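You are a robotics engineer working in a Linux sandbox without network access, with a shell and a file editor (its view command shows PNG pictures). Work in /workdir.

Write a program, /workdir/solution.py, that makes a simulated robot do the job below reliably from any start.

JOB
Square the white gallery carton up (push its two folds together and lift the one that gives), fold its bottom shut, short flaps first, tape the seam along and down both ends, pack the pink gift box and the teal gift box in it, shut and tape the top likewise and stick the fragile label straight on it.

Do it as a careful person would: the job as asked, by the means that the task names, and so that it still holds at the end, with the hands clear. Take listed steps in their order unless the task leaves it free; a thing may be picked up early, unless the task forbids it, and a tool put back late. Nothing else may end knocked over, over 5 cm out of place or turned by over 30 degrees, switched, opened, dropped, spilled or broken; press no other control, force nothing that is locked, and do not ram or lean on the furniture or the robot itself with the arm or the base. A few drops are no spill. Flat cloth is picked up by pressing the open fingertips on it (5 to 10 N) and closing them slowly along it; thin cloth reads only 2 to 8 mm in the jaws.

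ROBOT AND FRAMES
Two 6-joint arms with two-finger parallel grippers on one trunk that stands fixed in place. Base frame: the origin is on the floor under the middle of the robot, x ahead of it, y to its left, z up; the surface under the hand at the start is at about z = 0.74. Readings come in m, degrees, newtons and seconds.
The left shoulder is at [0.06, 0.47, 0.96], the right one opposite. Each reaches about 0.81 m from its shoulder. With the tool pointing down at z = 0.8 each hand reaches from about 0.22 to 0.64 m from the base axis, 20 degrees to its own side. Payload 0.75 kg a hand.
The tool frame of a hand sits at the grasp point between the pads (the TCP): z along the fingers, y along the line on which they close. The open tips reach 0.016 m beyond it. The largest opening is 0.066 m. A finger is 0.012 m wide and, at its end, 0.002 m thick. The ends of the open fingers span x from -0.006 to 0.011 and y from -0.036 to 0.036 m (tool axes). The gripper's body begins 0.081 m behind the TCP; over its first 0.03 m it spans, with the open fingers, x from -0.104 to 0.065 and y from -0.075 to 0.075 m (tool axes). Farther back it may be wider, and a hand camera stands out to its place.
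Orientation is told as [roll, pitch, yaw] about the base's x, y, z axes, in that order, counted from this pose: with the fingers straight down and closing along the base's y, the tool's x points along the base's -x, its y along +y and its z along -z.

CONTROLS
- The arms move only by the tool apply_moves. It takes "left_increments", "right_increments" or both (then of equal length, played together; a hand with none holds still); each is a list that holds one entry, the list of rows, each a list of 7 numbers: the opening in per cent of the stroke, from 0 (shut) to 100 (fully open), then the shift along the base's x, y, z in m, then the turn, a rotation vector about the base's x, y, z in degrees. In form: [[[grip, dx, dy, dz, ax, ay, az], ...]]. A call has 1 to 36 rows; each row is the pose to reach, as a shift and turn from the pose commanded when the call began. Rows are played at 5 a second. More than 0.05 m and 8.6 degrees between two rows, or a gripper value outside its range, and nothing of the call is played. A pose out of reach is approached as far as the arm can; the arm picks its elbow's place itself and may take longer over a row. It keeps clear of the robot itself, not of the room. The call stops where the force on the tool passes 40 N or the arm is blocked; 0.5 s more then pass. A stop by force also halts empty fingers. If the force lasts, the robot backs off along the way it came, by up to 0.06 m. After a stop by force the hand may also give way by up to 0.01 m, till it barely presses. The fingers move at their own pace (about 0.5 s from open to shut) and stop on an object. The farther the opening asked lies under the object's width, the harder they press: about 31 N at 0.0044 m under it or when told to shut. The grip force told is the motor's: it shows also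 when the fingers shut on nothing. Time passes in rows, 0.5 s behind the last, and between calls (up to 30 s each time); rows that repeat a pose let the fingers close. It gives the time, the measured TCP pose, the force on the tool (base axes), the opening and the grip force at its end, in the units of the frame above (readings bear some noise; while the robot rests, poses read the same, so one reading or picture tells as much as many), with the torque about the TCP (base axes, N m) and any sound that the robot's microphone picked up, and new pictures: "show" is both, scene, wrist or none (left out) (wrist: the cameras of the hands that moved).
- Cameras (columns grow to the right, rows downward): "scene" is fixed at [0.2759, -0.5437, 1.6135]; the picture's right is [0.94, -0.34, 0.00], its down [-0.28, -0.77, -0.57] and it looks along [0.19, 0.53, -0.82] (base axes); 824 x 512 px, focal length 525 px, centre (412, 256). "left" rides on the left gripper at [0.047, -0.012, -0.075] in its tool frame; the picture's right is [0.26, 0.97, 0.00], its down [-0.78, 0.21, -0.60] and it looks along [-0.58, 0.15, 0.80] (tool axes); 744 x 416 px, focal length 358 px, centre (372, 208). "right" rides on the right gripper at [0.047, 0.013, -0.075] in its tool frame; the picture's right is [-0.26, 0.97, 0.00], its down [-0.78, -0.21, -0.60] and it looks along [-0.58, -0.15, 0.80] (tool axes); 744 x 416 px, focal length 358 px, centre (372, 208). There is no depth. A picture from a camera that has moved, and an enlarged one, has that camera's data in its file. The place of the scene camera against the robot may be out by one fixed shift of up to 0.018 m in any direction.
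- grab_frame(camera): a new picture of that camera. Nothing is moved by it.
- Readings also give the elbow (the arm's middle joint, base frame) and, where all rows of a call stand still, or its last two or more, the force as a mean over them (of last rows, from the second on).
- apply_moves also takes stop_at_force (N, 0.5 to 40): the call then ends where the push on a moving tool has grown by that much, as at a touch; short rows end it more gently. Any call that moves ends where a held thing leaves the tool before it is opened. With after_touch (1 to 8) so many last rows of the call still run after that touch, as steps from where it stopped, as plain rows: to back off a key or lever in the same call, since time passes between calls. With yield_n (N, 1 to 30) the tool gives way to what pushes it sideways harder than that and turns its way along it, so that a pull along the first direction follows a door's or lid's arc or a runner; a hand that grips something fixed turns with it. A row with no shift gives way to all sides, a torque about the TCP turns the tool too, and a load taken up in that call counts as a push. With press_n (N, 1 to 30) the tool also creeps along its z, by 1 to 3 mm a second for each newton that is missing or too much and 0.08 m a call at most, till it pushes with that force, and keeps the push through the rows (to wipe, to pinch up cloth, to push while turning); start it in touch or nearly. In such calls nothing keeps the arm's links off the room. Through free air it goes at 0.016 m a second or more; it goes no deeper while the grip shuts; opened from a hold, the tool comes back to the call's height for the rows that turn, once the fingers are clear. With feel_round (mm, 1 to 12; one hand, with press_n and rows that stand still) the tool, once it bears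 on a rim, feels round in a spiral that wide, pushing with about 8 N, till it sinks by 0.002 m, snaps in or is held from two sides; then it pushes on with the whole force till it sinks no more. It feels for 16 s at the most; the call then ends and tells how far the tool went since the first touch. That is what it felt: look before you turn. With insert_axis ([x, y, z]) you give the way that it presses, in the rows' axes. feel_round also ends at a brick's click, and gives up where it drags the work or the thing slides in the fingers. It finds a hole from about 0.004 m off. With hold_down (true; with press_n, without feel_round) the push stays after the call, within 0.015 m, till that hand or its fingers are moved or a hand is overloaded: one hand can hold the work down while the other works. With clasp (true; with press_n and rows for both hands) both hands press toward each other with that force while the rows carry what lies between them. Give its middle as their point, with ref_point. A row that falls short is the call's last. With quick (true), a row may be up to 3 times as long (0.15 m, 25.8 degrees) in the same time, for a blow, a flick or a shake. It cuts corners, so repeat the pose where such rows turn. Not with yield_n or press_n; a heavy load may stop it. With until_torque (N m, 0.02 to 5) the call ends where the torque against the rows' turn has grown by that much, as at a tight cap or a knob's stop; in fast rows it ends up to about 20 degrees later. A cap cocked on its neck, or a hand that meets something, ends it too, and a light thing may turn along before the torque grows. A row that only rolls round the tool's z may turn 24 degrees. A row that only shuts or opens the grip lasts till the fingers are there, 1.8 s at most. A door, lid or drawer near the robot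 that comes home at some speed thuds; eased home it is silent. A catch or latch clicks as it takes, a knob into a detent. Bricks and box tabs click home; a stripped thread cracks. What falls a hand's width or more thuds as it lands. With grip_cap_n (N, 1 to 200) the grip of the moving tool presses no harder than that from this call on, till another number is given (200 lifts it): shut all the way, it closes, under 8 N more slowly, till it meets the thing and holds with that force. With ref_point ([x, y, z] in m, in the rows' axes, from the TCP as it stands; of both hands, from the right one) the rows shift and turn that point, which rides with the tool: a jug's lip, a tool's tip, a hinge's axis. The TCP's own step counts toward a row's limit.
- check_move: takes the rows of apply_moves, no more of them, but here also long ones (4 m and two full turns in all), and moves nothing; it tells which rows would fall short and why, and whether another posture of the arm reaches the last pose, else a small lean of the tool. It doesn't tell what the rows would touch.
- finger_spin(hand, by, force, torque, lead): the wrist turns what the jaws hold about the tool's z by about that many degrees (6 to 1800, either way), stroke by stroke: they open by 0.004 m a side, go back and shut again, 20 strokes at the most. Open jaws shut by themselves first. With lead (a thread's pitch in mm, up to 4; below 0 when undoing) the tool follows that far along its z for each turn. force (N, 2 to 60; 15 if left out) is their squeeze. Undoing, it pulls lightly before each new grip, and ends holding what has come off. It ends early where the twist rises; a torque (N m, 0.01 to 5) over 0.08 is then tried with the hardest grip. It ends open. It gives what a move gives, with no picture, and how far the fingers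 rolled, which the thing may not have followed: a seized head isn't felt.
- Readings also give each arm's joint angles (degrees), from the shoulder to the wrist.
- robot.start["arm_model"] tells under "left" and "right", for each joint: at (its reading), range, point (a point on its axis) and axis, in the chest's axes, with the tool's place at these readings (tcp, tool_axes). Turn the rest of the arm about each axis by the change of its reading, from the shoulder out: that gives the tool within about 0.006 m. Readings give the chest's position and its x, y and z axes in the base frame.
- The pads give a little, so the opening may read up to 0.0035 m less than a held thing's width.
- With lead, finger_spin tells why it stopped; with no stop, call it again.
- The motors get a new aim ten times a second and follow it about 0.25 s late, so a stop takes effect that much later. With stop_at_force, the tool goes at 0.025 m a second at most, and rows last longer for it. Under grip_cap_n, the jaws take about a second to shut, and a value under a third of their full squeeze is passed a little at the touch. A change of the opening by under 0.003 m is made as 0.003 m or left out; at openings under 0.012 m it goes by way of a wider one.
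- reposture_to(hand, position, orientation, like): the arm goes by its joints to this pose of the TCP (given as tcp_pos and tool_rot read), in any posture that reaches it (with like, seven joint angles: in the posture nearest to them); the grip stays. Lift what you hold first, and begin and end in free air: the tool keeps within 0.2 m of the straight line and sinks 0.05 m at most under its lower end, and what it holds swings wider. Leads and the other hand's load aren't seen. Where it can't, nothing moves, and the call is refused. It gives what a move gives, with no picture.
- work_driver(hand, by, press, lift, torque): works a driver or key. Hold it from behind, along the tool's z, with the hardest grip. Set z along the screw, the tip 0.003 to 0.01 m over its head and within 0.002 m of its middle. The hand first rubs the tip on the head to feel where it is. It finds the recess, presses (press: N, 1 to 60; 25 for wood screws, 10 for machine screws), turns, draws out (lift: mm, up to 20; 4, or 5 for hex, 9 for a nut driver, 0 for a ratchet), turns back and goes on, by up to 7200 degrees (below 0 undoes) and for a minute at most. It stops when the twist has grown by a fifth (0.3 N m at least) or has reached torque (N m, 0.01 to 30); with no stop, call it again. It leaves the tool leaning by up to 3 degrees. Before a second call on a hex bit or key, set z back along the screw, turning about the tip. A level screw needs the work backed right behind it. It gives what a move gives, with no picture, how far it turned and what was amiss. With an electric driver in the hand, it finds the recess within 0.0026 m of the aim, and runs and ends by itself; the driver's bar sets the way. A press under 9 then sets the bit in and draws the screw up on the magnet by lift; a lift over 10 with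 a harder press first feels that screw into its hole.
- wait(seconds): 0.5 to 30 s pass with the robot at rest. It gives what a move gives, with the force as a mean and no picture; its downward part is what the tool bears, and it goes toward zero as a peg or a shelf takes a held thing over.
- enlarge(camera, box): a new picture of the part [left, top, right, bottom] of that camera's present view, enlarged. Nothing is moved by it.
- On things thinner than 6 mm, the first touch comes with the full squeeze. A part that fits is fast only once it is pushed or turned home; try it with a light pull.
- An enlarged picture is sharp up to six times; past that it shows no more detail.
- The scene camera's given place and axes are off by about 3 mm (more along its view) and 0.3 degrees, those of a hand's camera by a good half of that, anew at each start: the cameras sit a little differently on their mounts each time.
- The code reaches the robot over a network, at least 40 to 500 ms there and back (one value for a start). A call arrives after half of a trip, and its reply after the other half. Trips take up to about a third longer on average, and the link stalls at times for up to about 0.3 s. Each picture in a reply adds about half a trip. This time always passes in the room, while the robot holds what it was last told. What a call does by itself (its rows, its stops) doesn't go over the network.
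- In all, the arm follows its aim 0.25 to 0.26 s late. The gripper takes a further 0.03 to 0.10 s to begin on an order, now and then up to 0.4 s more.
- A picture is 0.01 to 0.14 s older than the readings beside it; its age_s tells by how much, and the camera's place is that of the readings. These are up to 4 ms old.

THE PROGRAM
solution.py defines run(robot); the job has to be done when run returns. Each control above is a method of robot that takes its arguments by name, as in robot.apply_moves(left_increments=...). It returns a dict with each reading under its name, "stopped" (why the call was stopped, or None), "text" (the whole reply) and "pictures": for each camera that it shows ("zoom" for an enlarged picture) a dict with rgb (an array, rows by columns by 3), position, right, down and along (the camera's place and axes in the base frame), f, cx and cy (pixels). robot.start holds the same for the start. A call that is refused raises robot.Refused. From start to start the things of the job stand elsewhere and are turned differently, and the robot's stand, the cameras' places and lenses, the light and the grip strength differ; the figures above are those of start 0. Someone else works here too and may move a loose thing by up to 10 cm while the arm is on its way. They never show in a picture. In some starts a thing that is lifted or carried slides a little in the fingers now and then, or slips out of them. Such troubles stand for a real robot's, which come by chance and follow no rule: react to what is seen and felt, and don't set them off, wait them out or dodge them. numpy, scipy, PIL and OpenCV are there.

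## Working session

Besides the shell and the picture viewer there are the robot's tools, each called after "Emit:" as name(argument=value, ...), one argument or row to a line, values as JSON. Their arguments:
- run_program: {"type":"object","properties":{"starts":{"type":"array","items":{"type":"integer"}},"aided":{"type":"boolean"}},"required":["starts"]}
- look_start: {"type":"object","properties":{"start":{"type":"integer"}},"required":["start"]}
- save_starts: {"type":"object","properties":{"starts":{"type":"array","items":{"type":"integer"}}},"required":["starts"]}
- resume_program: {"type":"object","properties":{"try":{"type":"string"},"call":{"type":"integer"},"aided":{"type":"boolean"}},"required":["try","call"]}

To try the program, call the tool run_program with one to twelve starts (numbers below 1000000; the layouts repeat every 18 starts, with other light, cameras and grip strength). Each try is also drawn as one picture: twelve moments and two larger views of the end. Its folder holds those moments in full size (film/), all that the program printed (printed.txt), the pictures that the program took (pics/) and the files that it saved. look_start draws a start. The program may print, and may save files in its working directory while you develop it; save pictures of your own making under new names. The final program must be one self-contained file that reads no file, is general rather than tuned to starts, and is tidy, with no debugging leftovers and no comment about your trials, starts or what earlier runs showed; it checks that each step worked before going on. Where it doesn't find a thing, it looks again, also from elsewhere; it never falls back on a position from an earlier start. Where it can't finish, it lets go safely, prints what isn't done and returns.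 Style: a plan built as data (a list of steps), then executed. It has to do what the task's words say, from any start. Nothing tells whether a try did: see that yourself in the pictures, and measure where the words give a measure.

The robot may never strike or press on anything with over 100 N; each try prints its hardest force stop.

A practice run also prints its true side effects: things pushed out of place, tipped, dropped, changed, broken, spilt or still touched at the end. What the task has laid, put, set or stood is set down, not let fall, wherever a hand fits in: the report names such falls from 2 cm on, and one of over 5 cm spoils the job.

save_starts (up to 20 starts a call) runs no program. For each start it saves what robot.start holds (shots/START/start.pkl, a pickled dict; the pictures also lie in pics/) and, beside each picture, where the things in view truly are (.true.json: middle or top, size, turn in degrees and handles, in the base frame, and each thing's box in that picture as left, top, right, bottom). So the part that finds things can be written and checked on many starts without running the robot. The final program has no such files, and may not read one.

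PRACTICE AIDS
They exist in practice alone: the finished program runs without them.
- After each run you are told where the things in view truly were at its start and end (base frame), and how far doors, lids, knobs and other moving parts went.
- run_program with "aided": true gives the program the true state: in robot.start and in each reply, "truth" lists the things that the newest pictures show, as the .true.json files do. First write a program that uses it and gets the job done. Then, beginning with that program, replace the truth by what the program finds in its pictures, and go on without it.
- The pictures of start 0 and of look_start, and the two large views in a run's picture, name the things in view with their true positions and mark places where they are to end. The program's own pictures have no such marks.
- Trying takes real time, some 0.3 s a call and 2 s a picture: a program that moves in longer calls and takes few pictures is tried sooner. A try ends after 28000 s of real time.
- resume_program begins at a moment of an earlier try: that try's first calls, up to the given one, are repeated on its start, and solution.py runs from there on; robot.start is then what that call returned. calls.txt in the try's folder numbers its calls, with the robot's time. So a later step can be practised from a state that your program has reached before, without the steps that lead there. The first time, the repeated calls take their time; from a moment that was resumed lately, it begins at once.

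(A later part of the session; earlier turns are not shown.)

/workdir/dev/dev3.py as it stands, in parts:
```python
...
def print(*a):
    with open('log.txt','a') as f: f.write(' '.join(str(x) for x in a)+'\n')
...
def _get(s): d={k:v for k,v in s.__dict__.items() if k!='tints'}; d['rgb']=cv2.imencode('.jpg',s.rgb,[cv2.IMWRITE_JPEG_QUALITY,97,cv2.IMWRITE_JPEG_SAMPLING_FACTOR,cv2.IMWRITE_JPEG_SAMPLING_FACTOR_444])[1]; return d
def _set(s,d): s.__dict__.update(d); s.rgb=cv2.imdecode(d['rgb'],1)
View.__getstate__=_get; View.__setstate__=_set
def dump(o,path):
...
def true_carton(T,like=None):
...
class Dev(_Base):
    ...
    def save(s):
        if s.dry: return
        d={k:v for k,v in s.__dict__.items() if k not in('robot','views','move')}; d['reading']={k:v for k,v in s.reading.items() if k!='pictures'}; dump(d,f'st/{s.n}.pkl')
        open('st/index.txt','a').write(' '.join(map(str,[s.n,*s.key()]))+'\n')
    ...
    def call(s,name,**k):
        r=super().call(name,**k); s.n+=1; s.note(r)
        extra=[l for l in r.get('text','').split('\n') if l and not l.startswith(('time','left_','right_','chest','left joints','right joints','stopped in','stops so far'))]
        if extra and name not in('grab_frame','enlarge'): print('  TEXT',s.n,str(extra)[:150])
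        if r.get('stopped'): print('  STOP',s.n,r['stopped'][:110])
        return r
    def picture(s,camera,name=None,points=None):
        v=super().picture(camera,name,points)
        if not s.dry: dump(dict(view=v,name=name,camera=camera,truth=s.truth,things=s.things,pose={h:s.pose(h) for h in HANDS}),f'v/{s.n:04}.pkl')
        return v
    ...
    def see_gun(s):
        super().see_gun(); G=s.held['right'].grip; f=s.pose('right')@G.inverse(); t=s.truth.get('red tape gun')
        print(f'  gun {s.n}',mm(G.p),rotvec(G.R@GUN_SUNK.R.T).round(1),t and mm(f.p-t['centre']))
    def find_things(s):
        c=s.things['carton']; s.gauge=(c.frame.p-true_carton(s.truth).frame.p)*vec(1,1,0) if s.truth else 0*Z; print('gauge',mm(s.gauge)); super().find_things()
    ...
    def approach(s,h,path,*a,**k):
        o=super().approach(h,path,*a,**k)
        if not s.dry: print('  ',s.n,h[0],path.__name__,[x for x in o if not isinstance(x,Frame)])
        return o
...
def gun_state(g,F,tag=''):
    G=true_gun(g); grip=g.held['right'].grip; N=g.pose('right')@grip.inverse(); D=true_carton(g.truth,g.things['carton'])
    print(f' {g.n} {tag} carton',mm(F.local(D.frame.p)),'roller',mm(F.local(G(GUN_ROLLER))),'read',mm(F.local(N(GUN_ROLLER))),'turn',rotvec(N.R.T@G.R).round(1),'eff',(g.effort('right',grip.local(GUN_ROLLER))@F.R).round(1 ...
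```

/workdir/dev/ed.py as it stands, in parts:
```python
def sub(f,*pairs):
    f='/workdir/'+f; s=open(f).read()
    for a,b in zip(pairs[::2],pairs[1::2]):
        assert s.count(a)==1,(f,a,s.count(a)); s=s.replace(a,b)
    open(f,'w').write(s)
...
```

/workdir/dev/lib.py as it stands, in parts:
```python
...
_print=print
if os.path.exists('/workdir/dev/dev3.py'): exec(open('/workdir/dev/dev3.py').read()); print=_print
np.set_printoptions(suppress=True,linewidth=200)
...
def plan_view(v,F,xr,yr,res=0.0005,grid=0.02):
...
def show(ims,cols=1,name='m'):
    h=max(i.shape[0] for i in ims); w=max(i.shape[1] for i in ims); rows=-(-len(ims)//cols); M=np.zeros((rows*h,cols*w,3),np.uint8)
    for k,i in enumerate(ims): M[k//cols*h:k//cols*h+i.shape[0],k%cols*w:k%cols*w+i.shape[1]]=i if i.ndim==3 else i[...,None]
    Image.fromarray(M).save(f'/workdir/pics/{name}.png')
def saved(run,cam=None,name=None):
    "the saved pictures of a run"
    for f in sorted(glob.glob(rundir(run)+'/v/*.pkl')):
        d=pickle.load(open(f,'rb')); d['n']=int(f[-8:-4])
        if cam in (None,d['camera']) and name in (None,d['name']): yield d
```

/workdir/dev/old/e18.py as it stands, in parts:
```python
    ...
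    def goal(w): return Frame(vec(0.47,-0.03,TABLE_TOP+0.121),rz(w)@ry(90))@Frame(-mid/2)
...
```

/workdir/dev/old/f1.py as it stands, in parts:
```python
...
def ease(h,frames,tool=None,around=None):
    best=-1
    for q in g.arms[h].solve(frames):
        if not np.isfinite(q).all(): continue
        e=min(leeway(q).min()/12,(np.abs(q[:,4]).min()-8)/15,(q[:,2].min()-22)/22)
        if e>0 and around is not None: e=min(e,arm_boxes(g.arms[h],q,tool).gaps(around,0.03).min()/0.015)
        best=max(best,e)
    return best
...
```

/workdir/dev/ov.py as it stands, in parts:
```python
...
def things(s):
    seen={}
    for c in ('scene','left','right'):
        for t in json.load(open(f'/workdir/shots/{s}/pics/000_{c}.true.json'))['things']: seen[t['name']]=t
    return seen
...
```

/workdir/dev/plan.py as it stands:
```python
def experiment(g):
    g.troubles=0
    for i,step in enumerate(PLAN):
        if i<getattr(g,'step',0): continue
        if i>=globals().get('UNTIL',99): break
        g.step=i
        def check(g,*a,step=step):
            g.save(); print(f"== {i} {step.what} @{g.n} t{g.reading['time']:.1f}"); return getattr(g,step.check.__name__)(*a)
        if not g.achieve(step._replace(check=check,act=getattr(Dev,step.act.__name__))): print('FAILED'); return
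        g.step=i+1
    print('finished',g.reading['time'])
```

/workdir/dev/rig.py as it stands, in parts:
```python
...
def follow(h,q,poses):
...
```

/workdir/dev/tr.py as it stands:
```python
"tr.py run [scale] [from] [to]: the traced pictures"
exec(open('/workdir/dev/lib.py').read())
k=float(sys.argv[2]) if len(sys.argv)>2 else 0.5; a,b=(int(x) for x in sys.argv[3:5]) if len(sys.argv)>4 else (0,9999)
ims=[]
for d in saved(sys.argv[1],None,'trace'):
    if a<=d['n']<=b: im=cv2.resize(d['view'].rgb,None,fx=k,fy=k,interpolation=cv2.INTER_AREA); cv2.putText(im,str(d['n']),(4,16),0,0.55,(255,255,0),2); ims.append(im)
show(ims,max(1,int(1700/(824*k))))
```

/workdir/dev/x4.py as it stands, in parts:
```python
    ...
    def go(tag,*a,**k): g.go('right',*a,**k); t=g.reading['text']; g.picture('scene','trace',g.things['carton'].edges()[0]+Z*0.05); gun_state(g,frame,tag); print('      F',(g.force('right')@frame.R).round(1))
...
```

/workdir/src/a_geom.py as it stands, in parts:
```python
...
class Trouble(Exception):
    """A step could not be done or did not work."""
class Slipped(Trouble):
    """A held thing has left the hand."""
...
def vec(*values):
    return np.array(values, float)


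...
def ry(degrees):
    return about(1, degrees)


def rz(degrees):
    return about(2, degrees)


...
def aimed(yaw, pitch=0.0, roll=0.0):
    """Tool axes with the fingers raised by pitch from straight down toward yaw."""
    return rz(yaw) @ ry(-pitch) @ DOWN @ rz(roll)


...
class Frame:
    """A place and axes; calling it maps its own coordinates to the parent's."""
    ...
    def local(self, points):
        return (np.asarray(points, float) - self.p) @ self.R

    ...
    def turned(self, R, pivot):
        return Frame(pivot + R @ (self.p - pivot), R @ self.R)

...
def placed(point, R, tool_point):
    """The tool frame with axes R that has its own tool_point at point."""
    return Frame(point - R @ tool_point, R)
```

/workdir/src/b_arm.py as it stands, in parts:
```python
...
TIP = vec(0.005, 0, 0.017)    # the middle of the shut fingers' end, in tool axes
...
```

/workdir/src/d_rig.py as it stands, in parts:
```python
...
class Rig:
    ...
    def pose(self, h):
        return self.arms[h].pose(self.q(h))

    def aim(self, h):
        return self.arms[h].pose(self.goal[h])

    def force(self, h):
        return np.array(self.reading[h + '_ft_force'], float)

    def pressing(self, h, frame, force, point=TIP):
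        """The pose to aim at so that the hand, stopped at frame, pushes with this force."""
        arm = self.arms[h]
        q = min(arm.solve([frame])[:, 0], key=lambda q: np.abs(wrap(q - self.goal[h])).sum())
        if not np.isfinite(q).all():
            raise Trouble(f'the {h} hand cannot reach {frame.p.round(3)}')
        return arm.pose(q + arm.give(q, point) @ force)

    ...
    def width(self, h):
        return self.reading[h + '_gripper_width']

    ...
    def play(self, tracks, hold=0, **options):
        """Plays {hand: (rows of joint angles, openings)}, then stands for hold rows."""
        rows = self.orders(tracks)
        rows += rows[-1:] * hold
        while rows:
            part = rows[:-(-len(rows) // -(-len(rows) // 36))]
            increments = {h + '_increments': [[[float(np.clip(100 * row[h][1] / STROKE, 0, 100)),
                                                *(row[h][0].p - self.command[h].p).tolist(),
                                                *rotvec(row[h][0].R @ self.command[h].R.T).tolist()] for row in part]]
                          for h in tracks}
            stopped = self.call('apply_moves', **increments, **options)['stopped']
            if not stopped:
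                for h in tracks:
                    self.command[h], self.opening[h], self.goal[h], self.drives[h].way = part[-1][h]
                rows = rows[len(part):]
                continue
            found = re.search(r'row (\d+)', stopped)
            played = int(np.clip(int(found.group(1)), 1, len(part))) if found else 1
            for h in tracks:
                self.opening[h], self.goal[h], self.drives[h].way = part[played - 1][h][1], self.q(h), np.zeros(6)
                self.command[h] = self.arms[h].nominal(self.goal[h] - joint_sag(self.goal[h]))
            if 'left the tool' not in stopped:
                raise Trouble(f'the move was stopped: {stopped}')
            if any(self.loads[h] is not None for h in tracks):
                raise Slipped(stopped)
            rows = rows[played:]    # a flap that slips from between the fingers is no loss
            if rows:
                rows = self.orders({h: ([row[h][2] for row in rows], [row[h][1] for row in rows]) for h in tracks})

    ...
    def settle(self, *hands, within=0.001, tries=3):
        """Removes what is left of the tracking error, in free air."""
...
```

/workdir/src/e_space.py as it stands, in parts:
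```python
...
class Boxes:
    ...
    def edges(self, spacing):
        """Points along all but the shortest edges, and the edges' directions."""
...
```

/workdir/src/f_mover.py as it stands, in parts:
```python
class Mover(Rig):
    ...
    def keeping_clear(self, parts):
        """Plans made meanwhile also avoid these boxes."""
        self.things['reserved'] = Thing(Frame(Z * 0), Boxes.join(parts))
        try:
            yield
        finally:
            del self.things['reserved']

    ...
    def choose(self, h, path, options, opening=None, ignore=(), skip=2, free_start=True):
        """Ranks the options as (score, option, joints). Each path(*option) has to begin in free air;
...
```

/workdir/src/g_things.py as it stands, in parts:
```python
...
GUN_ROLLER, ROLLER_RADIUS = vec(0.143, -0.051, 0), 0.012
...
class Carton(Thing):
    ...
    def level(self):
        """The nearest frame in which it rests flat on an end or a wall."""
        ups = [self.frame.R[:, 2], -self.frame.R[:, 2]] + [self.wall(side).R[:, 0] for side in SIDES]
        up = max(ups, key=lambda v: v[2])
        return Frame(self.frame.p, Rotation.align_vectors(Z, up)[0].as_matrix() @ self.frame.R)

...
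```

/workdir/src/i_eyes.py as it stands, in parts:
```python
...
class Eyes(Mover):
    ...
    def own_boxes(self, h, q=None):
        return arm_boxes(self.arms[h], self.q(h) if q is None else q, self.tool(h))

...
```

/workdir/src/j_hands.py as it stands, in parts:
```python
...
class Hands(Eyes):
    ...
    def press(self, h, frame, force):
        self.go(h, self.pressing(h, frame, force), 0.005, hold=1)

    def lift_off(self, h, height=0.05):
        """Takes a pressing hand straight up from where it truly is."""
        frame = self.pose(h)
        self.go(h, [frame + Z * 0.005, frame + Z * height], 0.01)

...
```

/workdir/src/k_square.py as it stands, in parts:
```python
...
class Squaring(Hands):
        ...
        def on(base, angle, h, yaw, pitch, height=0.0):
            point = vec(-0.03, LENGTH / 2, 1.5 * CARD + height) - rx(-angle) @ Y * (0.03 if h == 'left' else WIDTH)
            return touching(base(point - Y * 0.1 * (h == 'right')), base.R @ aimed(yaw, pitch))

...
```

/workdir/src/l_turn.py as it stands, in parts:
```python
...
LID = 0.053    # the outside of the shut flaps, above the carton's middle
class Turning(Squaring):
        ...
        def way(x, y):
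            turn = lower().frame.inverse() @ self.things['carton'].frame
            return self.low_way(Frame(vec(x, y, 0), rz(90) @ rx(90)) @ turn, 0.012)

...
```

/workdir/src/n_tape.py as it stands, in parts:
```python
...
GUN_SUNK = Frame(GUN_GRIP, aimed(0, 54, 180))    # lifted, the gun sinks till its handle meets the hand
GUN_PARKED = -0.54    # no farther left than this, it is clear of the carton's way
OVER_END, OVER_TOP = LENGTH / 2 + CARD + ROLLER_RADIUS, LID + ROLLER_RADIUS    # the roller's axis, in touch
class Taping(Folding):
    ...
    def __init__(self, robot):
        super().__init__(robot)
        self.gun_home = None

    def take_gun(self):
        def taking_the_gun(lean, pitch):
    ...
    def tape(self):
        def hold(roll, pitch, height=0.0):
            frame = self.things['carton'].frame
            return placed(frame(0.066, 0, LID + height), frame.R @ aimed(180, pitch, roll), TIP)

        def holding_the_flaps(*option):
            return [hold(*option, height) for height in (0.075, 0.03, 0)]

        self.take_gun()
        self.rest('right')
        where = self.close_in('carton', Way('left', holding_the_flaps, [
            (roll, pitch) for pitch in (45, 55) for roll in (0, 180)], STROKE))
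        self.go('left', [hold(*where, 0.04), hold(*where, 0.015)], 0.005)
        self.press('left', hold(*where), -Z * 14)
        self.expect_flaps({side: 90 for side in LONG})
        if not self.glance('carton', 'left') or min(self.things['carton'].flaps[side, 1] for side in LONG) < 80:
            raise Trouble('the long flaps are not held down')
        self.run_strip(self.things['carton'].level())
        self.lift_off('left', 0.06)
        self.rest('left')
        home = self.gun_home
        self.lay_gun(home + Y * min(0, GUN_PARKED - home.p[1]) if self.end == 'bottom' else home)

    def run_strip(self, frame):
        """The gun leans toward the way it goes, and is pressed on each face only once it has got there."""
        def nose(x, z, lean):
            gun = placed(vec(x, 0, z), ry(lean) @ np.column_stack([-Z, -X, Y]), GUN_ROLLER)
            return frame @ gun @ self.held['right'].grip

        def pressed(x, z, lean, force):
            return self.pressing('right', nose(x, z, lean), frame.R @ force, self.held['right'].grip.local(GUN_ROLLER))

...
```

Emit:
resume_program(
  try="091_start6",
  call=217,
  aided=true,
)

```text
start 6: the program ran to its end; ended at 563 s after 39 calls; force stops 0; side effects: pk gun is still touched; picture: runs/094_start6/film.png
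truly, at the start (base frame, m): white gallery carton middle [0.47, -0.02, 0.742], turned -90.0 degrees; pink gift box middle [0.379, 0.22, 0.757], turned -93.0 degrees; white gallery carton inside top [0.425, -0.02, 0.813], turned -90.0 degrees; teal gift box middle [0.473, 0.229, 0.757], turned -105.0 degrees; fragile label middle [0.585, 0.26, 0.815], turned -93.0 degrees; white gallery carton front bottom flap middle [0.384, -0.02, 0.742], turned to 0.0 degrees (shut 90.0, open 0.0); white gallery carton left bottom flap middle [0.388, 0.01, 0.748], turned to 0.0 degrees (shut 90.0, open 0.0); white gallery carton back bottom flap middle [0.384, -0.16, 0.751], turned to 0.0 degrees (shut 90.0, open 0.0); label feeder middle [0.611, 0.259, 0.777], turned -93.0 degrees; white gallery carton right bottom flap middle [0.388, -0.19, 0.744], turned to -0.0 degrees (shut 90.0, open 0.0); white gallery carton left wall middle [0.47, 0.01, 0.748], turned to 2.0 degrees (shut 90.0, open 0.0); white gallery carton back wall middle [0.47, -0.16, 0.751], turned to 178.0 degrees (shut 90.0, open 0.0); white gallery carton right wall middle [0.47, -0.19, 0.744], turned to 2.0 degrees (shut 90.0, open 0.0); white gallery carton left top flap middle [0.552, 0.01, 0.748], turned to 0.0 degrees (shut 90.0, open 0.0); white gallery carton front top flap middle [0.556, -0.02, 0.742], turned to 0.0 degrees (shut 90.0, open 0.0); white gallery carton back top flap middle [0.556, -0.16, 0.751], turned to 0.0 degrees (shut 90.0, open 0.0)
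truly, at the end (base frame, m): white gallery carton middle [0.475, -0.1, 0.861], turned 133.0 degrees; white gallery carton inside top [0.422, -0.149, 0.906], turned 133.0 degrees; teal gift box middle [0.473, 0.229, 0.757], turned -105.0 degrees; fragile label middle [0.585, 0.26, 0.815], turned -93.0 degrees; white gallery carton right bottom flap middle [0.375, -0.1, 0.907], turned to 92.1 degrees (shut 90.0, open 0.0); white gallery carton right wall middle [0.351, -0.073, 0.861], turned to 88.6 degrees (shut 90.0, open 0.0); white gallery carton back bottom flap middle [0.393, -0.171, 0.912], turned to 90.4 degrees (shut 90.0, open 0.0); white gallery carton front bottom flap middle [0.448, -0.124, 0.912], turned to 90.5 degrees (shut 90.0, open 0.0); red tape gun middle [0.408, -0.173, 1.062], turned -87.0 degrees; white gallery carton back wall middle [0.367, -0.196, 0.861], turned to 91.4 degrees (shut 90.0, open 0.0); white gallery carton left bottom flap middle [0.467, -0.196, 0.906], turned to 94.3 degrees (shut 90.0, open 0.0); white gallery carton back top flap middle [0.368, -0.195, 0.775], turned to 2.1 degrees (shut 90.0, open 0.0); white gallery carton left wall middle [0.49, -0.222, 0.861], turned to 88.6 degrees (shut 90.0, open 0.0); white gallery carton left top flap middle [0.49, -0.222, 0.779], turned to 0.0 degrees (shut 90.0, open 0.0)
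truly, parts that move: white gallery carton front bottom flap turns from 90 (shut) to 0 (open) degrees: 0 at the start, 0 to 90.5 on the way, 90.5 at the end; white gallery carton left bottom flap turns from 90 (shut) to 0 (open) degrees: 0 at the start, 0 to 94.3 on the way, 94.3 at the end; white gallery carton back bottom flap turns from 90 (shut) to 0 (open) degrees: 0 at the start, 0 to 90.4 on the way, 90.4 at the end; white gallery carton right bottom flap turns from 90 (shut) to 0 (open) degrees: -0 at the start, -0 to 92.1 on the way, 92.1 at the end; white gallery carton left wall turns from 90 (shut) to 0 (open) degrees: 2 at the start, 2 to 88.6 on the way, 88.6 at the end; white gallery carton back wall turns from 90 (shut) to 0 (open) degrees: 178 at the start, 91.4 to 178 on the way, 91.4 at the end; white gallery carton right wall turns from 90 (shut) to 0 (open) degrees: 2 at the start, 2 to 88.6 on the way, 88.6 at the end; white gallery carton left top flap turns from 90 (shut) to 0 (open) degrees: 0 at the start, 0 to 0 on the way, 0 at the end
```

```bash
cd /workdir; dev/log - 60 200;  python3 dev/tr.py $(ls runs | tail -1 | cut -c1-3) 0.4
```

```text
#### 094_start6
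resumed (np.float64(0.0056), -92, '/workdir/runs/092_start6/st/217.pkl')
   218 r starting_the_strip []
  gun 220 [-52 -16  -8] [1.2 1.  0.6] [-4  1  1]
 225 ready carton [0 0 0] roller [-123    1   -3] read [-119    0   -1] turn [ 0.1 -0.5  0.5] eff [0.3 1.7 2.2] w 0.0218
      F [ 9.9  8.7 -6.2]
 227 press carton [0 0 0] roller [-114    3  -13] read [-108    2   -8] turn [ 0.1 -0.6  1.9] eff [-0.1 10.4 10.6] w 0.0218
      F [-16.3 -11.5  -6.2]
 229 up carton [0 0 0] roller [-115    3   -5] read [-102    2   14] turn [ 0.1 -0.6  6.3] eff [-1.3 16.6 18.5] w 0.0228
      F [-15.3  -9.7  -8.1]
  TEXT 230 ['heard: rip']
 231 up carton [0 0 0] roller [-114    1   25] read [-100    2   46] turn [ 0.1 -0.3  6.9] eff [-1.4 19.9 22. ] w 0.0232
      F [ -8.1  -1.6 -12.3]
 233 unload carton [0 0 0] roller [-117    1   42] read [-103    0   61] turn [ 0.1 -0.7  6.3] eff [-6.9 24.7 26.5] w 0.0231
      F [15.8 13.3 -7.1]
 237 over carton [0 0 0] roller [-94   5  66] read [-85   4  65] turn [ 0.1 -0.8  1.7] eff [-3.1 -2.2  3.5] w 0.0218
      F [ -1.4 -13.1  -1. ]
  gun 239 [-56 -18  -6] [0.8 1.7 0.4] [ 0  1 -4]
 245 ready carton [0 0 0] roller [-101    2   74] read [-99   0  70] turn [ 0.1 -0.4  0.6] eff [-0.  -0.7 -0.8] w 0.0218
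      F [  0.6 -14.6   1. ]
 247 press carton [0 0 0] roller [-112    2   53] read [-109    1   49] turn [ 0.  -0.2  0.9] eff [14.  33.5 34.9] w 0.0218
      F [ -1.9 -12.4   3.8]
  TEXT 248 ['heard: rip']
 249 top carton [0 0 0] roller [-116    9   32] read [-94  10  24] turn [-0.   0.   6.9] eff [25.7 60.5 69.5] w 0.0232
      F [-6.9 -6.   0. ]
 251 top carton [0 0 0] roller [-119    0   34] read [-83  -1  20] turn [ 0.  -0.2 10.7] eff [33.  80.9 79.1] w 0.0273
      F [-12.   -1.6   4.5]
 253 top carton [0 0 0] roller [-118    2   36] read [-63  -1  12] turn [ 0.1 -0.8 16.3] eff [33.6 87.5 83.1] w 0.0365
      F [-11.6  -3.8   6.6]
 255 top carton [1 2 0] roller [-119   15   41] read [-43  -3   5] turn [ 0.9 -4.8 22.1] eff [35.6 99.1 94.6] w 0.039
      F [-19.6   1.2   5.5]
  TEXT 256 ['heard: snap']
  STOP 256 stopped in row 8 (right hand): the held thing left the tool; the commanded pose is now the measured one
TROUBLE Slipped('stopped in row 8 (right hand): the held thing left the tool; the commanded pose is now the measured one') ['experiment:2411', 'go:2397', 'go:1376', 'move:499', 'play:475']
end call 256 real 98 cpu 1
```

```bash
cd /workdir; cat > /tmp/a.py <<'E'
exec(open('/workdir/dev/lib.py').read())
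d=[d for d in saved('093',None,'trace')][-1]; C=true_carton(d['truth'],d['things']['carton']); F=d['things']['carton'].level()
a=plan_view(d['view'],F@Frame(Z*0.053),(-0.12,0.0),(-0.04,0.04),0.0002,0.01)
b=plan_view(d['view'],F@Frame(-X*0.1035,np.column_stack([Z,Y,-X])),(-0.06,0.06),(-0.04,0.04),0.0002,0.01)
show([a,b],2)
E
python3 /tmp/a.py
```

```text
(no output)
```

View /workdir/pics/m.png

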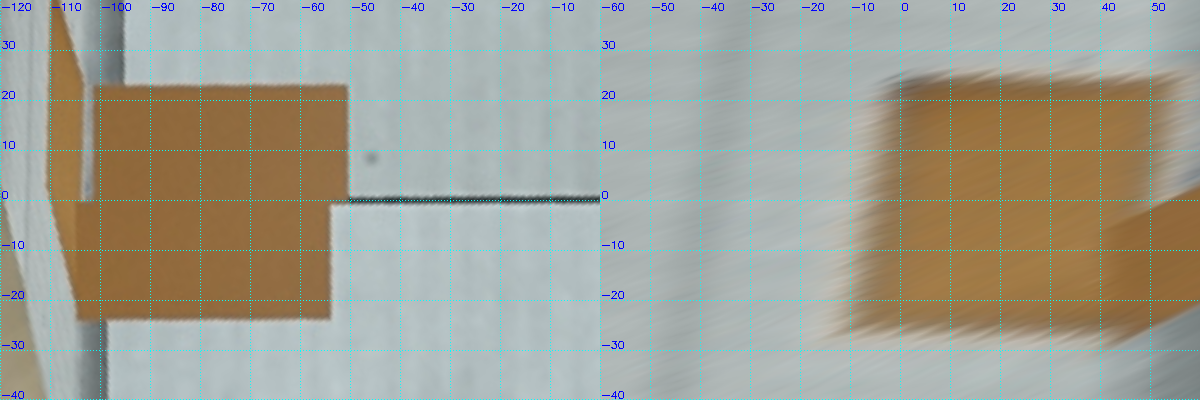

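```bash
cd /workdir; cat dev/ed.py
cat > /tmp/e.py <<'E'
exec(open('dev/ed.py').read())
s=open('src/n_tape.py').read()
i=s.index('    def run_strip(self, frame):')
s=s[:i]+'''    def nose(self, x, z, lean, twist=0, force=Z * 0):
        """The hand that has the gun's roller at this place of the carton, pushing with this force.
        The gun leans toward the near end; under load it twists in the fingers."""
        frame, grip = self.things['carton'].level(), self.held['right'].grip
        gun = placed(vec(x, 0, z), ry(lean) @ np.column_stack([-Z, -X, Y]), GUN_ROLLER)
        hand = frame @ gun @ grip.turned(rz(-twist), grip.p)
        return self.pressing('right', hand, frame.R @ force, grip.local(GUN_ROLLER)) if force.any() else hand

    def roll(self, *frames):
        """Moves the gun in short pieces; the fingers are forced open if it catches."""
        for frame in frames:
            self.go('right', frame, 0.004, turn=3)
            if self.width('right') > GUN_TWISTED:
                raise Trouble('the gun has caught on the carton')

    def hover(self, *place):
        """Brings the roller exactly to a place in the air."""
        self.see_gun()
        self.roll(self.nose(*place))
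        self.settle('right')

    def steepest(self, path, leans):
        """The first of these leans at which the right hand follows the path with ease."""
        ranking = self.choose('right', path, [(lean,) for lean in leans], None, ('carton', 'left'), free_start=False)
        return max((lean for score, (lean,), _ in ranking if score > min(0.4, 0.9 * ranking[0][0])), key=abs)

    def tape_far_wall(self, push):
        def starting_the_strip(lean):
            return [self.nose(-OVER_END - 0.025, 0.025, lean), self.nose(-OVER_END - 0.006, 0.002, lean),
                    self.nose(-OVER_END, 0.05, lean, 4), self.nose(-0.1, OVER_TOP, 0), self.nose(0, OVER_TOP, TRAILING)]

        lean = self.steepest(starting_the_strip, range(-58, -39, 3))
        self.approach('right', starting_the_strip, [(lean,)], None, ('carton', 'left'))
        self.hover(-OVER_END - 0.006, 0.002, lean)
        self.roll(*[self.nose(-OVER_END, z, lean, 4, X * 7 * push) for z in (0.002, 0.026, 0.05)])
        self.roll(self.nose(-OVER_END - 0.002, 0.058, lean, 4), self.nose(-OVER_END, OVER_TOP + 0.012, -25, 2),
                  self.nose(-0.1, OVER_TOP + 0.014, TRAILING))

    def tape_seam(self, push):
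        """Halfway, the tape holds the flaps, and the left hand makes way."""
        def along(*xs):
            self.roll(*[self.nose(x, top, TRAILING, 0, -Z * 10 * push) for x in xs])

        self.hover(-0.094, OVER_TOP + 0.006, TRAILING)
        self.roll(self.nose(-0.094, OVER_TOP - 0.008, TRAILING))
        roller = self.things['carton'].level().local(self.pose('right')(self.held['right'].grip.local(GUN_ROLLER)))
        top = np.clip(roller[2], OVER_TOP - 0.008, OVER_TOP + 0.004)
        along(-0.096, -0.07, -0.035, 0)
        steady = self.make_way()
        along(0.035, 0.07, 0.096)
        self.roll(self.nose(0.098, top + 0.01, 35))
        self.go('left', [steady + Z * 0.02, steady + Z * 0.005], 0.01)
        self.press('left', steady, -Z * 14)

    def make_way(self):
        """Takes the left hand aside, and gives the pose in which it can steady the carton later on."""
        frame = self.things['carton'].level()

        def steadying_the_carton(x, y, yaw, pitch, roll):
            steady = placed(frame(x, y, LID), frame.R @ aimed(yaw, pitch, roll), TIP)
            return [steady + Z * 0.03, steady]

        def waiting(aside, height):
            return [steady + Z * height - frame.R[:, 1] * aside]

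        rest = [self.nose(*place) for place in ((0.096, OVER_TOP, TRAILING), (OVER_END, 0.05, 55), (OVER_END, 0, 55), (OVER_END, 0, 35))]
        swept = [self.own_boxes('right', q) for q in self.arms['right'].follow([self.aim('right')] + rest, self.goal['right'])]
        self.lift_off('left', 0.03)
        with self.keeping_clear(swept[1:]):
            _, where, _ = self.choose('left', steadying_the_carton, [
                (x, y, yaw, pitch, roll) for y in (-0.03, -0.04) for x in (0, -0.025) for yaw in (100, 115, 130, 145)
                for pitch in (45, 60) for roll in (0, 180, 90, -90)], 0.0, ('carton', 'right'), free_start=False)[0]
        steady = steadying_the_carton(*where)[1]
        self.approach('left', waiting, [(aside, height) for aside in (0.04, 0.06, 0.08) for height in (0.03, 0.06)], 0.0)
        return steady

    def tape_near_wall(self, push):
        """At the end the gun tips back onto its blade."""
        def ending_the_strip(lean):
            return [self.nose(OVER_END + 0.008, z, lean) for z in (OVER_TOP + 0.008, 0)]

        lean = self.steepest(ending_the_strip, range(75, 53, -3))
        self.roll(self.nose(0.105, OVER_TOP + 0.008, lean), self.nose(OVER_END + 0.008, OVER_TOP, lean))
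        self.hover(OVER_END + 0.006, 0.044, lean)
        self.roll(*[self.nose(OVER_END, z, lean, -2, -X * 8 * push) for z in (0.044, 0.022, 0.002)])
        self.roll(*[self.nose(OVER_END, 0.002, angle, 0, -X * 2) for angle in (lean, 35)])
        self.go('right', [self.nose(OVER_END + 0.03, 0.002, 30), self.nose(OVER_END + 0.03, 0.12, 20)], 0.01)
'''
s=s.replace('''        self.run_strip(self.things['carton'].level())
''','''        self.strips[self.end] += 1
        for leg in (self.tape_far_wall, self.tape_seam, self.tape_near_wall):
            leg(min(1.5, 0.8 + 0.2 * self.strips[self.end]))
''').replace('''        self.gun_home = None
''','''        self.gun_home = None
        self.strips = {'bottom': 0, 'top': 0}    # each further strip is pressed on harder
''').replace('''GUN_PARKED =''','''GUN_TWISTED = 0.0255    # the opening of the fingers
TRAILING = 18    # with this lean the roller follows the hand like a caster
GUN_PARKED =''')
open('src/n_tape.py','w').write(s)
s=open('src/d_rig.py').read()
s=s.replace('''            if any(self.loads[h] is not None for h in tracks):
                raise Slipped(stopped)
''','''            for h in tracks:
                if self.loads[h] is not None and self.call('wait', seconds=1.5)[h + '_gripper_width'] < 0.015:
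                    raise Slipped(stopped)
''').replace("# a flap that slips from between the fingers is no loss","# nothing is lost: a flap has slipped free, or the load has only shifted")
open('src/d_rig.py','w').write(s)
s=open('dev/dev3.py').read()
s=s.replace("    def find_things(s):","""    def roll(s,*frames):
        for f in frames:
            super().roll(f)
            if globals().get('GUN') and not s.dry: s.picture('scene','trace',s.things['carton'].edges()[0]+Z*0.05); gun_state(s,s.things['carton'].level())
    def find_things(s):""").replace("s.__dict__.update(d)\n","s.__dict__.update(d)\n",1)
open('dev/dev3.py','w').write(s)
E
python3 /tmp/e.py; dev/mk dev/plan.py UNTIL=7 GUN=1
```

```text
def sub(f,*pairs):
    f='/workdir/'+f; s=open(f).read()
    for a,b in zip(pairs[::2],pairs[1::2]):
        assert s.count(a)==1,(f,a,s.count(a)); s=s.replace(a,b)
    open(f,'w').write(s)
def between(f,a,b,new):
    f='/workdir/'+f; s=open(f).read(); i=s.index(a); j=s.index(b,i+1) if b else len(s); open(f,'w').write(s[:i]+new+s[j:])
built
```

Emit:
resume_program(
  try="089_start6",
  call=194,
  aided=true,
)

```text
start 6: the program ran to its end; ended at 617 s after 95 calls; force stops 0; side effects: pk carton front bottom is still touched; pk gun is still touched; picture: runs/095_start6/film.png
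truly, at the start (base frame, m): white gallery carton middle [0.47, -0.02, 0.742], turned -90.0 degrees; pink gift box middle [0.379, 0.22, 0.757], turned -93.0 degrees; white gallery carton inside top [0.425, -0.02, 0.813], turned -90.0 degrees; teal gift box middle [0.473, 0.229, 0.757], turned -105.0 degrees; fragile label middle [0.585, 0.26, 0.815], turned -93.0 degrees; white gallery carton front bottom flap middle [0.384, -0.02, 0.742], turned to 0.0 degrees (shut 90.0, open 0.0); white gallery carton left bottom flap middle [0.388, 0.01, 0.748], turned to 0.0 degrees (shut 90.0, open 0.0); white gallery carton back bottom flap middle [0.384, -0.16, 0.751], turned to 0.0 degrees (shut 90.0, open 0.0); label feeder middle [0.611, 0.259, 0.777], turned -93.0 degrees; white gallery carton right bottom flap middle [0.388, -0.19, 0.744], turned to -0.0 degrees (shut 90.0, open 0.0); white gallery carton left wall middle [0.47, 0.01, 0.748], turned to 2.0 degrees (shut 90.0, open 0.0); white gallery carton back wall middle [0.47, -0.16, 0.751], turned to 178.0 degrees (shut 90.0, open 0.0); white gallery carton right wall middle [0.47, -0.19, 0.744], turned to 2.0 degrees (shut 90.0, open 0.0); white gallery carton left top flap middle [0.552, 0.01, 0.748], turned to 0.0 degrees (shut 90.0, open 0.0); white gallery carton front top flap middle [0.556, -0.02, 0.742], turned to 0.0 degrees (shut 90.0, open 0.0); white gallery carton back top flap middle [0.556, -0.16, 0.751], turned to 0.0 degrees (shut 90.0, open 0.0)
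truly, at the end (base frame, m): white gallery carton middle [0.477, -0.099, 0.861], turned 134.0 degrees; pink gift box middle [0.379, 0.22, 0.757], turned -93.0 degrees; white gallery carton inside top [0.425, -0.149, 0.906], turned 134.0 degrees; teal gift box middle [0.473, 0.229, 0.757], turned -105.0 degrees; fragile label middle [0.585, 0.26, 0.815], turned -93.0 degrees; white gallery carton front bottom flap middle [0.451, -0.124, 0.912], turned to 90.6 degrees (shut 90.0, open 0.0); red tape gun middle [0.331, -0.044, 1.049], turned -51.0 degrees; white gallery carton right bottom flap middle [0.377, -0.1, 0.907], turned to 92.4 degrees (shut 90.0, open 0.0); white gallery carton back bottom flap middle [0.396, -0.171, 0.912], turned to 90.4 degrees (shut 90.0, open 0.0); white gallery carton left bottom flap middle [0.47, -0.194, 0.905], turned to 95.0 degrees (shut 90.0, open 0.0); white gallery carton right wall middle [0.353, -0.073, 0.861], turned to 88.3 degrees (shut 90.0, open 0.0); white gallery carton left wall middle [0.494, -0.221, 0.861], turned to 88.3 degrees (shut 90.0, open 0.0); white gallery carton back wall middle [0.37, -0.195, 0.861], turned to 91.7 degrees (shut 90.0, open 0.0); white gallery carton front top flap middle [0.477, -0.099, 0.775], turned to -0.3 degrees (shut 90.0, open 0.0); white gallery carton left top flap middle [0.494, -0.221, 0.779], turned to -0.0 degrees (shut 90.0, open 0.0); white gallery carton back top flap middle [0.371, -0.195, 0.775], turned to 1.3 degrees (shut 90.0, open 0.0)
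truly, parts that move: white gallery carton front bottom flap turns from 90 (shut) to 0 (open) degrees: 0 at the start, 0 to 90.6 on the way, 90.6 at the end; white gallery carton left bottom flap turns from 90 (shut) to 0 (open) degrees: 0 at the start, 0 to 95 on the way, 95 at the end; white gallery carton back bottom flap turns from 90 (shut) to 0 (open) degrees: 0 at the start, 0 to 90.4 on the way, 90.4 at the end; white gallery carton right bottom flap turns from 90 (shut) to 0 (open) degrees: -0 at the start, -0 to 92.5 on the way, 92.4 at the end; white gallery carton left wall turns from 90 (shut) to 0 (open) degrees: 2 at the start, 2 to 88.5 on the way, 88.3 at the end; white gallery carton back wall turns from 90 (shut) to 0 (open) degrees: 178 at the start, 91.5 to 178 on the way, 91.7 at the end; white gallery carton right wall turns from 90 (shut) to 0 (open) degrees: 2 at the start, 2 to 88.5 on the way, 88.3 at the end; white gallery carton left top flap turns from 90 (shut) to 0 (open) degrees: 0 at the start, 0 to 0 on the way, -0 at the end
```

```bash
cd /workdir; dev/log - 90 170;  python3 dev/tr.py $(ls runs | tail -1 | cut -c1-3) 0.33
```

```text
#### 095_start6
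resumed (np.float64(0.0006), -90, '/workdir/runs/090_start6/st/194.pkl')
== 6 tape the bottom @194 t460.1
  see 195 carton 1v b0.98 s0.08 T[ 422 -148  861] psi133 up1.00 sk-2 [92,46,94,46] [0,2,0,-1] | d[0 0 1] r[0 0 0] sk0 [9,6,-1,0] [0,0,1,2]
  fold 195 T[ 422 -148  861] psi133 up1.00 sk-2 [92,46,94,46] [0,2,0,-1] | d[0 0 0] r[0 0 0] sk0 [7,6,-3,0] [0,0,1,2]
   196 r taking_the_gun [7, 19]
  see 197 gun 1v b0.79 s0.14 T[ 503 -453  769] yaw10.0 tilt0 d[1 0 0] dyaw-0.2
   210 l holding_the_flaps [0, 45]
  see 212 carton 2v b0.97 s0.06 T[ 422 -148  861] psi133 up1.00 sk-2 [92,46,94,46] [0,2,0,-1] | d[0 0 0] r[0 0 0] sk1 [7,1,2,1] [0,1,1,2]
  see 218 carton 2v b0.95 s0.07 T[ 424 -147  861] psi134 up1.00 sk-2 [92,90,94,90] [0,1,0,0] | d[0 0 0] r[0 0 0] sk0 [6,-5,4,1] [0,1,1,1]
   219 r starting_the_strip [-52]
  gun 221 [-50 -17  -7] [1.3 0.7 0.7] [-3  1  0]
 223  carton [0 0 0] roller [-125    5  -12] read [-122    5  -12] turn [ 0.1 -0.3  0.4] eff [1.4 1.6 3.7] w 0.0218
  TEXT 227 ['heard: rip']
 228  carton [0 0 0] roller [-114    3    1] read [-105    3   16] turn [ 0.1 -0.3  4.9] eff [ 5.2 -0.9  0.6] w 0.0226
  TEXT 229 ['heard: rip']
 230  carton [0 0 0] roller [-114    3   20] read [-103    1   38] turn [ 0.1 -0.6  6.3] eff [ 3.8 -0.4  1.5] w 0.0229
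  TEXT 231 ['heard: rip']
 232  carton [0 0 0] roller [-114    4   41] read [-102    2   61] turn [ 0.2 -0.9  6.9] eff [ 3.6 -0.3  2.3] w 0.023
 234  carton [0 0 0] roller [-124    0   55] read [-112    0   75] turn [ 0.1 -0.4  6.5] eff [-0.1 -0.2  0.5] w 0.023
 236  carton [0 0 0] roller [-119    4   69] read [-105    1   78] turn [ 0.3 -1.4  4.5] eff [-0.2  2.4  1.1] w 0.0224
 239  carton [0 0 0] roller [-96   2  73] read [-90   2  72] turn [ 0.1 -0.7  1.5] eff [-0.3  6.1 11.5] w 0.0218
  gun 241 [-53 -17  -5] [-0.1  0.6  0.8] [-1  1 -5]
 243  carton [0 0 0] roller [-89   3  69] read [-84   2  65] turn [ 0.1 -0.4  1.5] eff [-0.4  5.   9.4] w 0.0218
 248  carton [0 0 0] roller [-96   1  63] read [-92  -1  59] turn [ 0.1 -0.8  1. ] eff [-0.2  1.6  1.2] w 0.0218
  TEXT 249 ['heard: rip']
 250  carton [0 0 0] roller [-99   0  62] read [-93   0  59] turn [ 0.  -0.2  1.6] eff [ 0.   2.3 -6.9] w 0.0218
  TEXT 251 ['heard: rip']
 252  carton [0 0 0] roller [-79   6  62] read [-75   5  58] turn [ 0.1 -0.5  1.4] eff [ 1.5  1.4 -6.1] w 0.0218
  TEXT 253 ['heard: rip']
 254  carton [0 0 0] roller [-47   3  63] read [-40   1  57] turn [ 0.1 -0.8  2.3] eff [ 0.6  0.3 -9. ] w 0.0219
  TEXT 255 ['heard: rip']
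 256  carton [0 0 0] roller [-12   4  63] read [-5  3 57] turn [ 0.1 -0.7  2.4] eff [ 0.7  0.5 -8.1] w 0.0219
   259 l waiting [0.04, 0.03]
  TEXT 260 ['heard: rip']
 261  carton [0 0 0] roller [24  2 63] read [33  1 58] turn [ 0.2 -0.9  2.7] eff [ 0.3  0.7 -8.2] w 0.0219
  TEXT 262 ['heard: rip']
 263  carton [0 0 0] roller [58  2 63] read [68  2 57] turn [ 0.1 -0.5  3.1] eff [ 0.4  0.8 -7.7] w 0.0219
  TEXT 264 ['heard: rip']
 265  carton [0 0 0] roller [86  1 62] read [93  1 57] turn [ 0.  -0.1  2.1] eff [ 0.2  1.8 -8.2] w 0.0219
 267  carton [0 0 0] roller [100   1  77] read [105   1  71] turn [ 0.1 -0.6  1.5] eff [-2.   0.3  1.1] w 0.0218
 271  carton [0 0 0] roller [111   3  73] read [109   4  70] turn [ 0.  -0.2  0.4] eff [-1.4 -0.4  4.4] w 0.0218
 273  carton [0 0 0] roller [128   5  67] read [127   4  62] turn [ 0.1 -0.8  0.9] eff [-1.8  0.5  5.2] w 0.0218
  gun 275 [-53 -17  -3] [-0.3  1.2  1.2] [ 2 -1 -4]
 277  carton [0 0 0] roller [129   5  43] read [128   5  39] turn [-0.   0.2  0.7] eff [-2.  -1.3  4.7] w 0.0218
 282  carton [0 0 0] roller [94  3 64] read [93  3 59] turn [-0.   0.1  0.7] eff [-0.1  0.9 -1.2] w 0.0218
 284  carton [0 0 0] roller [86  5 65] read [91  4 40] turn [ 0.1 -0.3  7.8] eff [ 0.7 -1.5 -3.8] w 0.0228
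 286  carton [0 2 0] roller [84  5 66] read [89  1 30] turn [ 0.2 -1.1 10.4] eff [ 0.6 -0.9 -7.7] w 0.0248
 288  carton [0 1 0] roller [96  4 65] read [104   1  26] turn [ 0.2 -1.2 11.2] eff [ 0.6 -1.4 -7.9] w 0.0255
tape the bottom: the gun has caught on the carton
   at 289 ['tape_near_wall:2015', 'roll:2373', 'roll:1943']
halted
end call 289 real 230 cpu 5
```

```bash
cd /workdir; cat > /tmp/e.py <<'E'
exec(open('dev/ed.py').read())
sub('src/n_tape.py','''        self.hover(OVER_END + 0.006, 0.044, lean)
        self.roll(*[self.nose(OVER_END, z, lean, -2, -X * 8 * push) for z in (0.044, 0.022, 0.002)])
''','''        self.hover(OVER_END + 0.006, 0.048, lean)
        self.roll(self.nose(OVER_END - 0.003, 0.041, lean))
        self.roll(*[self.nose(OVER_END, z, lean, twist, -X * 8 * push) for z, twist in ((0.037, 0), (0.02, -2), (0.002, -2))])
''')
sub('dev/dev3.py',"    def find_things(s):","""    def tape_near_wall(s,p): s.save(); print(f"== near wall @{s.n} t{s.reading['time']:.1f}"); super().tape_near_wall(p)
    def find_things(s):""")
E
python3 /tmp/e.py; dev/mk dev/plan.py UNTIL=7 GUN=1
```

```text
built
```

Emit:
resume_program(
  try="089_start6",
  call=194,
  aided=true,
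)

```text
start 6: the program ran to its end; ended at 1091 s after 352 calls; force stops 0; side effects: pk carton back bottom is still touched; pk carton front bottom is still touched; pk gun is still touched; picture: runs/096_start6/film.png
truly, at the start (base frame, m): white gallery carton middle [0.47, -0.02, 0.742], turned -90.0 degrees; pink gift box middle [0.379, 0.22, 0.757], turned -93.0 degrees; white gallery carton inside top [0.425, -0.02, 0.813], turned -90.0 degrees; teal gift box middle [0.473, 0.229, 0.757], turned -105.0 degrees; fragile label middle [0.585, 0.26, 0.815], turned -93.0 degrees; white gallery carton front bottom flap middle [0.384, -0.02, 0.742], turned to 0.0 degrees (shut 90.0, open 0.0); white gallery carton left bottom flap middle [0.388, 0.01, 0.748], turned to 0.0 degrees (shut 90.0, open 0.0); white gallery carton back bottom flap middle [0.384, -0.16, 0.751], turned to 0.0 degrees (shut 90.0, open 0.0); label feeder middle [0.611, 0.259, 0.777], turned -93.0 degrees; white gallery carton right bottom flap middle [0.388, -0.19, 0.744], turned to -0.0 degrees (shut 90.0, open 0.0); white gallery carton left wall middle [0.47, 0.01, 0.748], turned to 2.0 degrees (shut 90.0, open 0.0); white gallery carton back wall middle [0.47, -0.16, 0.751], turned to 178.0 degrees (shut 90.0, open 0.0); white gallery carton right wall middle [0.47, -0.19, 0.744], turned to 2.0 degrees (shut 90.0, open 0.0); white gallery carton left top flap middle [0.552, 0.01, 0.748], turned to 0.0 degrees (shut 90.0, open 0.0); white gallery carton front top flap middle [0.556, -0.02, 0.742], turned to 0.0 degrees (shut 90.0, open 0.0); white gallery carton back top flap middle [0.556, -0.16, 0.751], turned to 0.0 degrees (shut 90.0, open 0.0)
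truly, at the end (base frame, m): white gallery carton middle [0.479, -0.104, 0.861], turned 135.0 degrees; pink gift box middle [0.379, 0.22, 0.757], turned -93.0 degrees; white gallery carton inside top [0.428, -0.155, 0.906], turned 135.0 degrees; teal gift box middle [0.473, 0.229, 0.757], turned -105.0 degrees; fragile label middle [0.585, 0.26, 0.815], turned -93.0 degrees; white gallery carton right bottom flap middle [0.379, -0.107, 0.906], turned to 93.8 degrees (shut 90.0, open 0.0); red tape gun middle [0.226, -0.581, 1.074], turned 146.0 degrees; white gallery carton right wall middle [0.355, -0.081, 0.861], turned to 88.4 degrees (shut 90.0, open 0.0); white gallery carton back bottom flap middle [0.4, -0.178, 0.912], turned to 90.4 degrees (shut 90.0, open 0.0); white gallery carton front bottom flap middle [0.454, -0.129, 0.912], turned to 90.7 degrees (shut 90.0, open 0.0); white gallery carton back wall middle [0.375, -0.203, 0.861], turned to 91.6 degrees (shut 90.0, open 0.0); white gallery carton left bottom flap middle [0.474, -0.2, 0.903], turned to 97.9 degrees (shut 90.0, open 0.0); white gallery carton back top flap middle [0.375, -0.202, 0.775], turned to 1.3 degrees (shut 90.0, open 0.0); white gallery carton left wall middle [0.499, -0.226, 0.861], turned to 88.4 degrees (shut 90.0, open 0.0); white gallery carton left top flap middle [0.499, -0.226, 0.779], turned to -0.0 degrees (shut 90.0, open 0.0)
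truly, parts that move: white gallery carton front bottom flap turns from 90 (shut) to 0 (open) degrees: 0 at the start, 0 to 90.7 on the way, 90.7 at the end; white gallery carton left bottom flap turns from 90 (shut) to 0 (open) degrees: 0 at the start, 0 to 97.9 on the way, 97.9 at the end; white gallery carton back bottom flap turns from 90 (shut) to 0 (open) degrees: 0 at the start, 0 to 90.5 on the way, 90.4 at the end; white gallery carton right bottom flap turns from 90 (shut) to 0 (open) degrees: -0 at the start, -0 to 93.9 on the way, 93.8 at the end; white gallery carton left wall turns from 90 (shut) to 0 (open) degrees: 2 at the start, 2 to 88.5 on the way, 88.4 at the end; white gallery carton back wall turns from 90 (shut) to 0 (open) degrees: 178 at the start, 91.5 to 178 on the way, 91.6 at the end; white gallery carton right wall turns from 90 (shut) to 0 (open) degrees: 2 at the start, 2 to 88.5 on the way, 88.4 at the end; white gallery carton left top flap turns from 90 (shut) to 0 (open) degrees: 0 at the start, 0 to 0 on the way, -0 at the end
```

```bash
cd /workdir; dev/log - 38 170
```

```text
#### 096_start6
   477 l waiting [0.04, 0.03]
  TEXT 478 ['heard: rip']
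 479  carton [0 0 0] roller [ 7  8 63] read [29  5 55] turn [ 0.3 -1.5  7.5] eff [  1.1  -0.4 -12.6] w 0.0231
  TEXT 480 ['heard: rip']
 481  carton [0 0 0] roller [41  6 63] read [62  4 55] turn [ 0.3 -1.5  7.2] eff [  1.7   0.3 -11.8] w 0.0231
  TEXT 482 ['heard: rip']
 483  carton [0 0 0] roller [68  7 63] read [90  5 55] turn [ 0.3 -1.5  7.5] eff [  1.2  -0.4 -12.1] w 0.0231
 485  carton [0 0 0] roller [100   2  73] read [102   2  70] turn [ 0.2 -1.   0.9] eff [-1.2  1.3  2.5] w 0.0218
== near wall @487 t975.7
 489  carton [0 0 0] roller [108   6  74] read [108   4  70] turn [ 0.2 -1.4  0.8] eff [-1.  -1.1  4.5] w 0.0218
 491  carton [0 0 0] roller [124   4  68] read [126   4  63] turn [ 0.1 -0.7  1.3] eff [-1.1  0.3  5.7] w 0.0218
  gun 493 [-44 -17   3] [-0.3 -1.9  1.3] [ 1 -1 -4]
 495  carton [0 0 0] roller [125   5  44] read [125   6  38] turn [-0.1  0.6  1. ] eff [-0.8 -1.9  5.3] w 0.0218
 500  carton [0 0 0] roller [113   3  43] read [113   3  38] turn [-0.   0.2  0.8] eff [-0.4 -0.7  1.8] w 0.0219
  TEXT 501 ['heard: rip']
 502  carton [0 0 0] roller [114  -1  32] read [106   1  44] turn [-0.1  0.8 -5. ] eff [-6.7  0.3  0.6] w 0.0231
  TEXT 503 ['heard: rip']
 504  carton [-5  1  0] roller [110   1  17] read [101   4  29] turn [-0.2  1.  -4.8] eff [-7.   0.3  1. ] w 0.0231
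  TEXT 505 ['heard: rip']
 506  carton [-5  1  0] roller [109   3  -1] read [102   6  10] turn [-0.2  0.9 -4.7] eff [-6.8 -1.5  0.9] w 0.0231
 508  carton [-5  1  0] roller [118   3  -8] read [111   5   0] turn [-0.1  0.7 -4. ] eff [-0.5 -0.8  1.6] w 0.023
 510  carton [-5  1  0] roller [119  -3   1] read [105   1   4] turn [-0.3  1.6 -4.9] eff [ 0.5 -1.3 -1.3] w 0.0229
  TEXT 511 ['heard: snap']
   515 r laying_the_gun [0, 44]
== 6 tape the bottom @519 t1043.6
  see 520 carton 1v b0.96 s0.09 T[ 427 -153  861] psi135 up1.00 sk-2 [94,90,98,91] [0,1,0,0] | d[0 0 0] r[ 0  0 -1] sk1 [2,-5,-18,2] [0,1,1,1]
  fold 520 T[ 427 -153  861] psi135 up1.00 sk-2 [94,90,98,91] [0,1,0,0] | d[0 0 0] r[0 0 0] sk0 [-1,-72,-18,-26] [0,1,1,1]
   521 r taking_the_gun [0, 44]
  see 522 gun 1v b0.98 s0.17 T[ 517 -552  769] yaw12.0 tilt0 d[2 0 0] dyaw-0.5
   523 r taking_the_gun [0, 44]
  see 524 gun 1v b0.98 s0.12 T[ 517 -552  769] yaw12.0 tilt0 d[2 0 0] dyaw-0.2
   537 l holding_the_flaps [0, 45]
  see 539 carton 2v b0.75 s0.07 T[ 427 -153  861] psi135 up1.00 sk-2 [94,90,98,91] [0,1,0,0] | d[0 0 0] r[0 0 0] sk0 [0,-72,-35,-26] [0,1,1,1]
  see 546 carton 2v b0.92 s0.08 T[ 427 -154  861] psi135 up1.00 sk-2 [94,90,98,91] [0,1,0,0] | d[0 0 0] r[ 0  0 -1] sk1 [-1,-14,-21,1] [0,1,1,1]
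tape the bottom: the long flaps are not held down
   at 546 []
halted
end call 546 real 821 cpu 27
```

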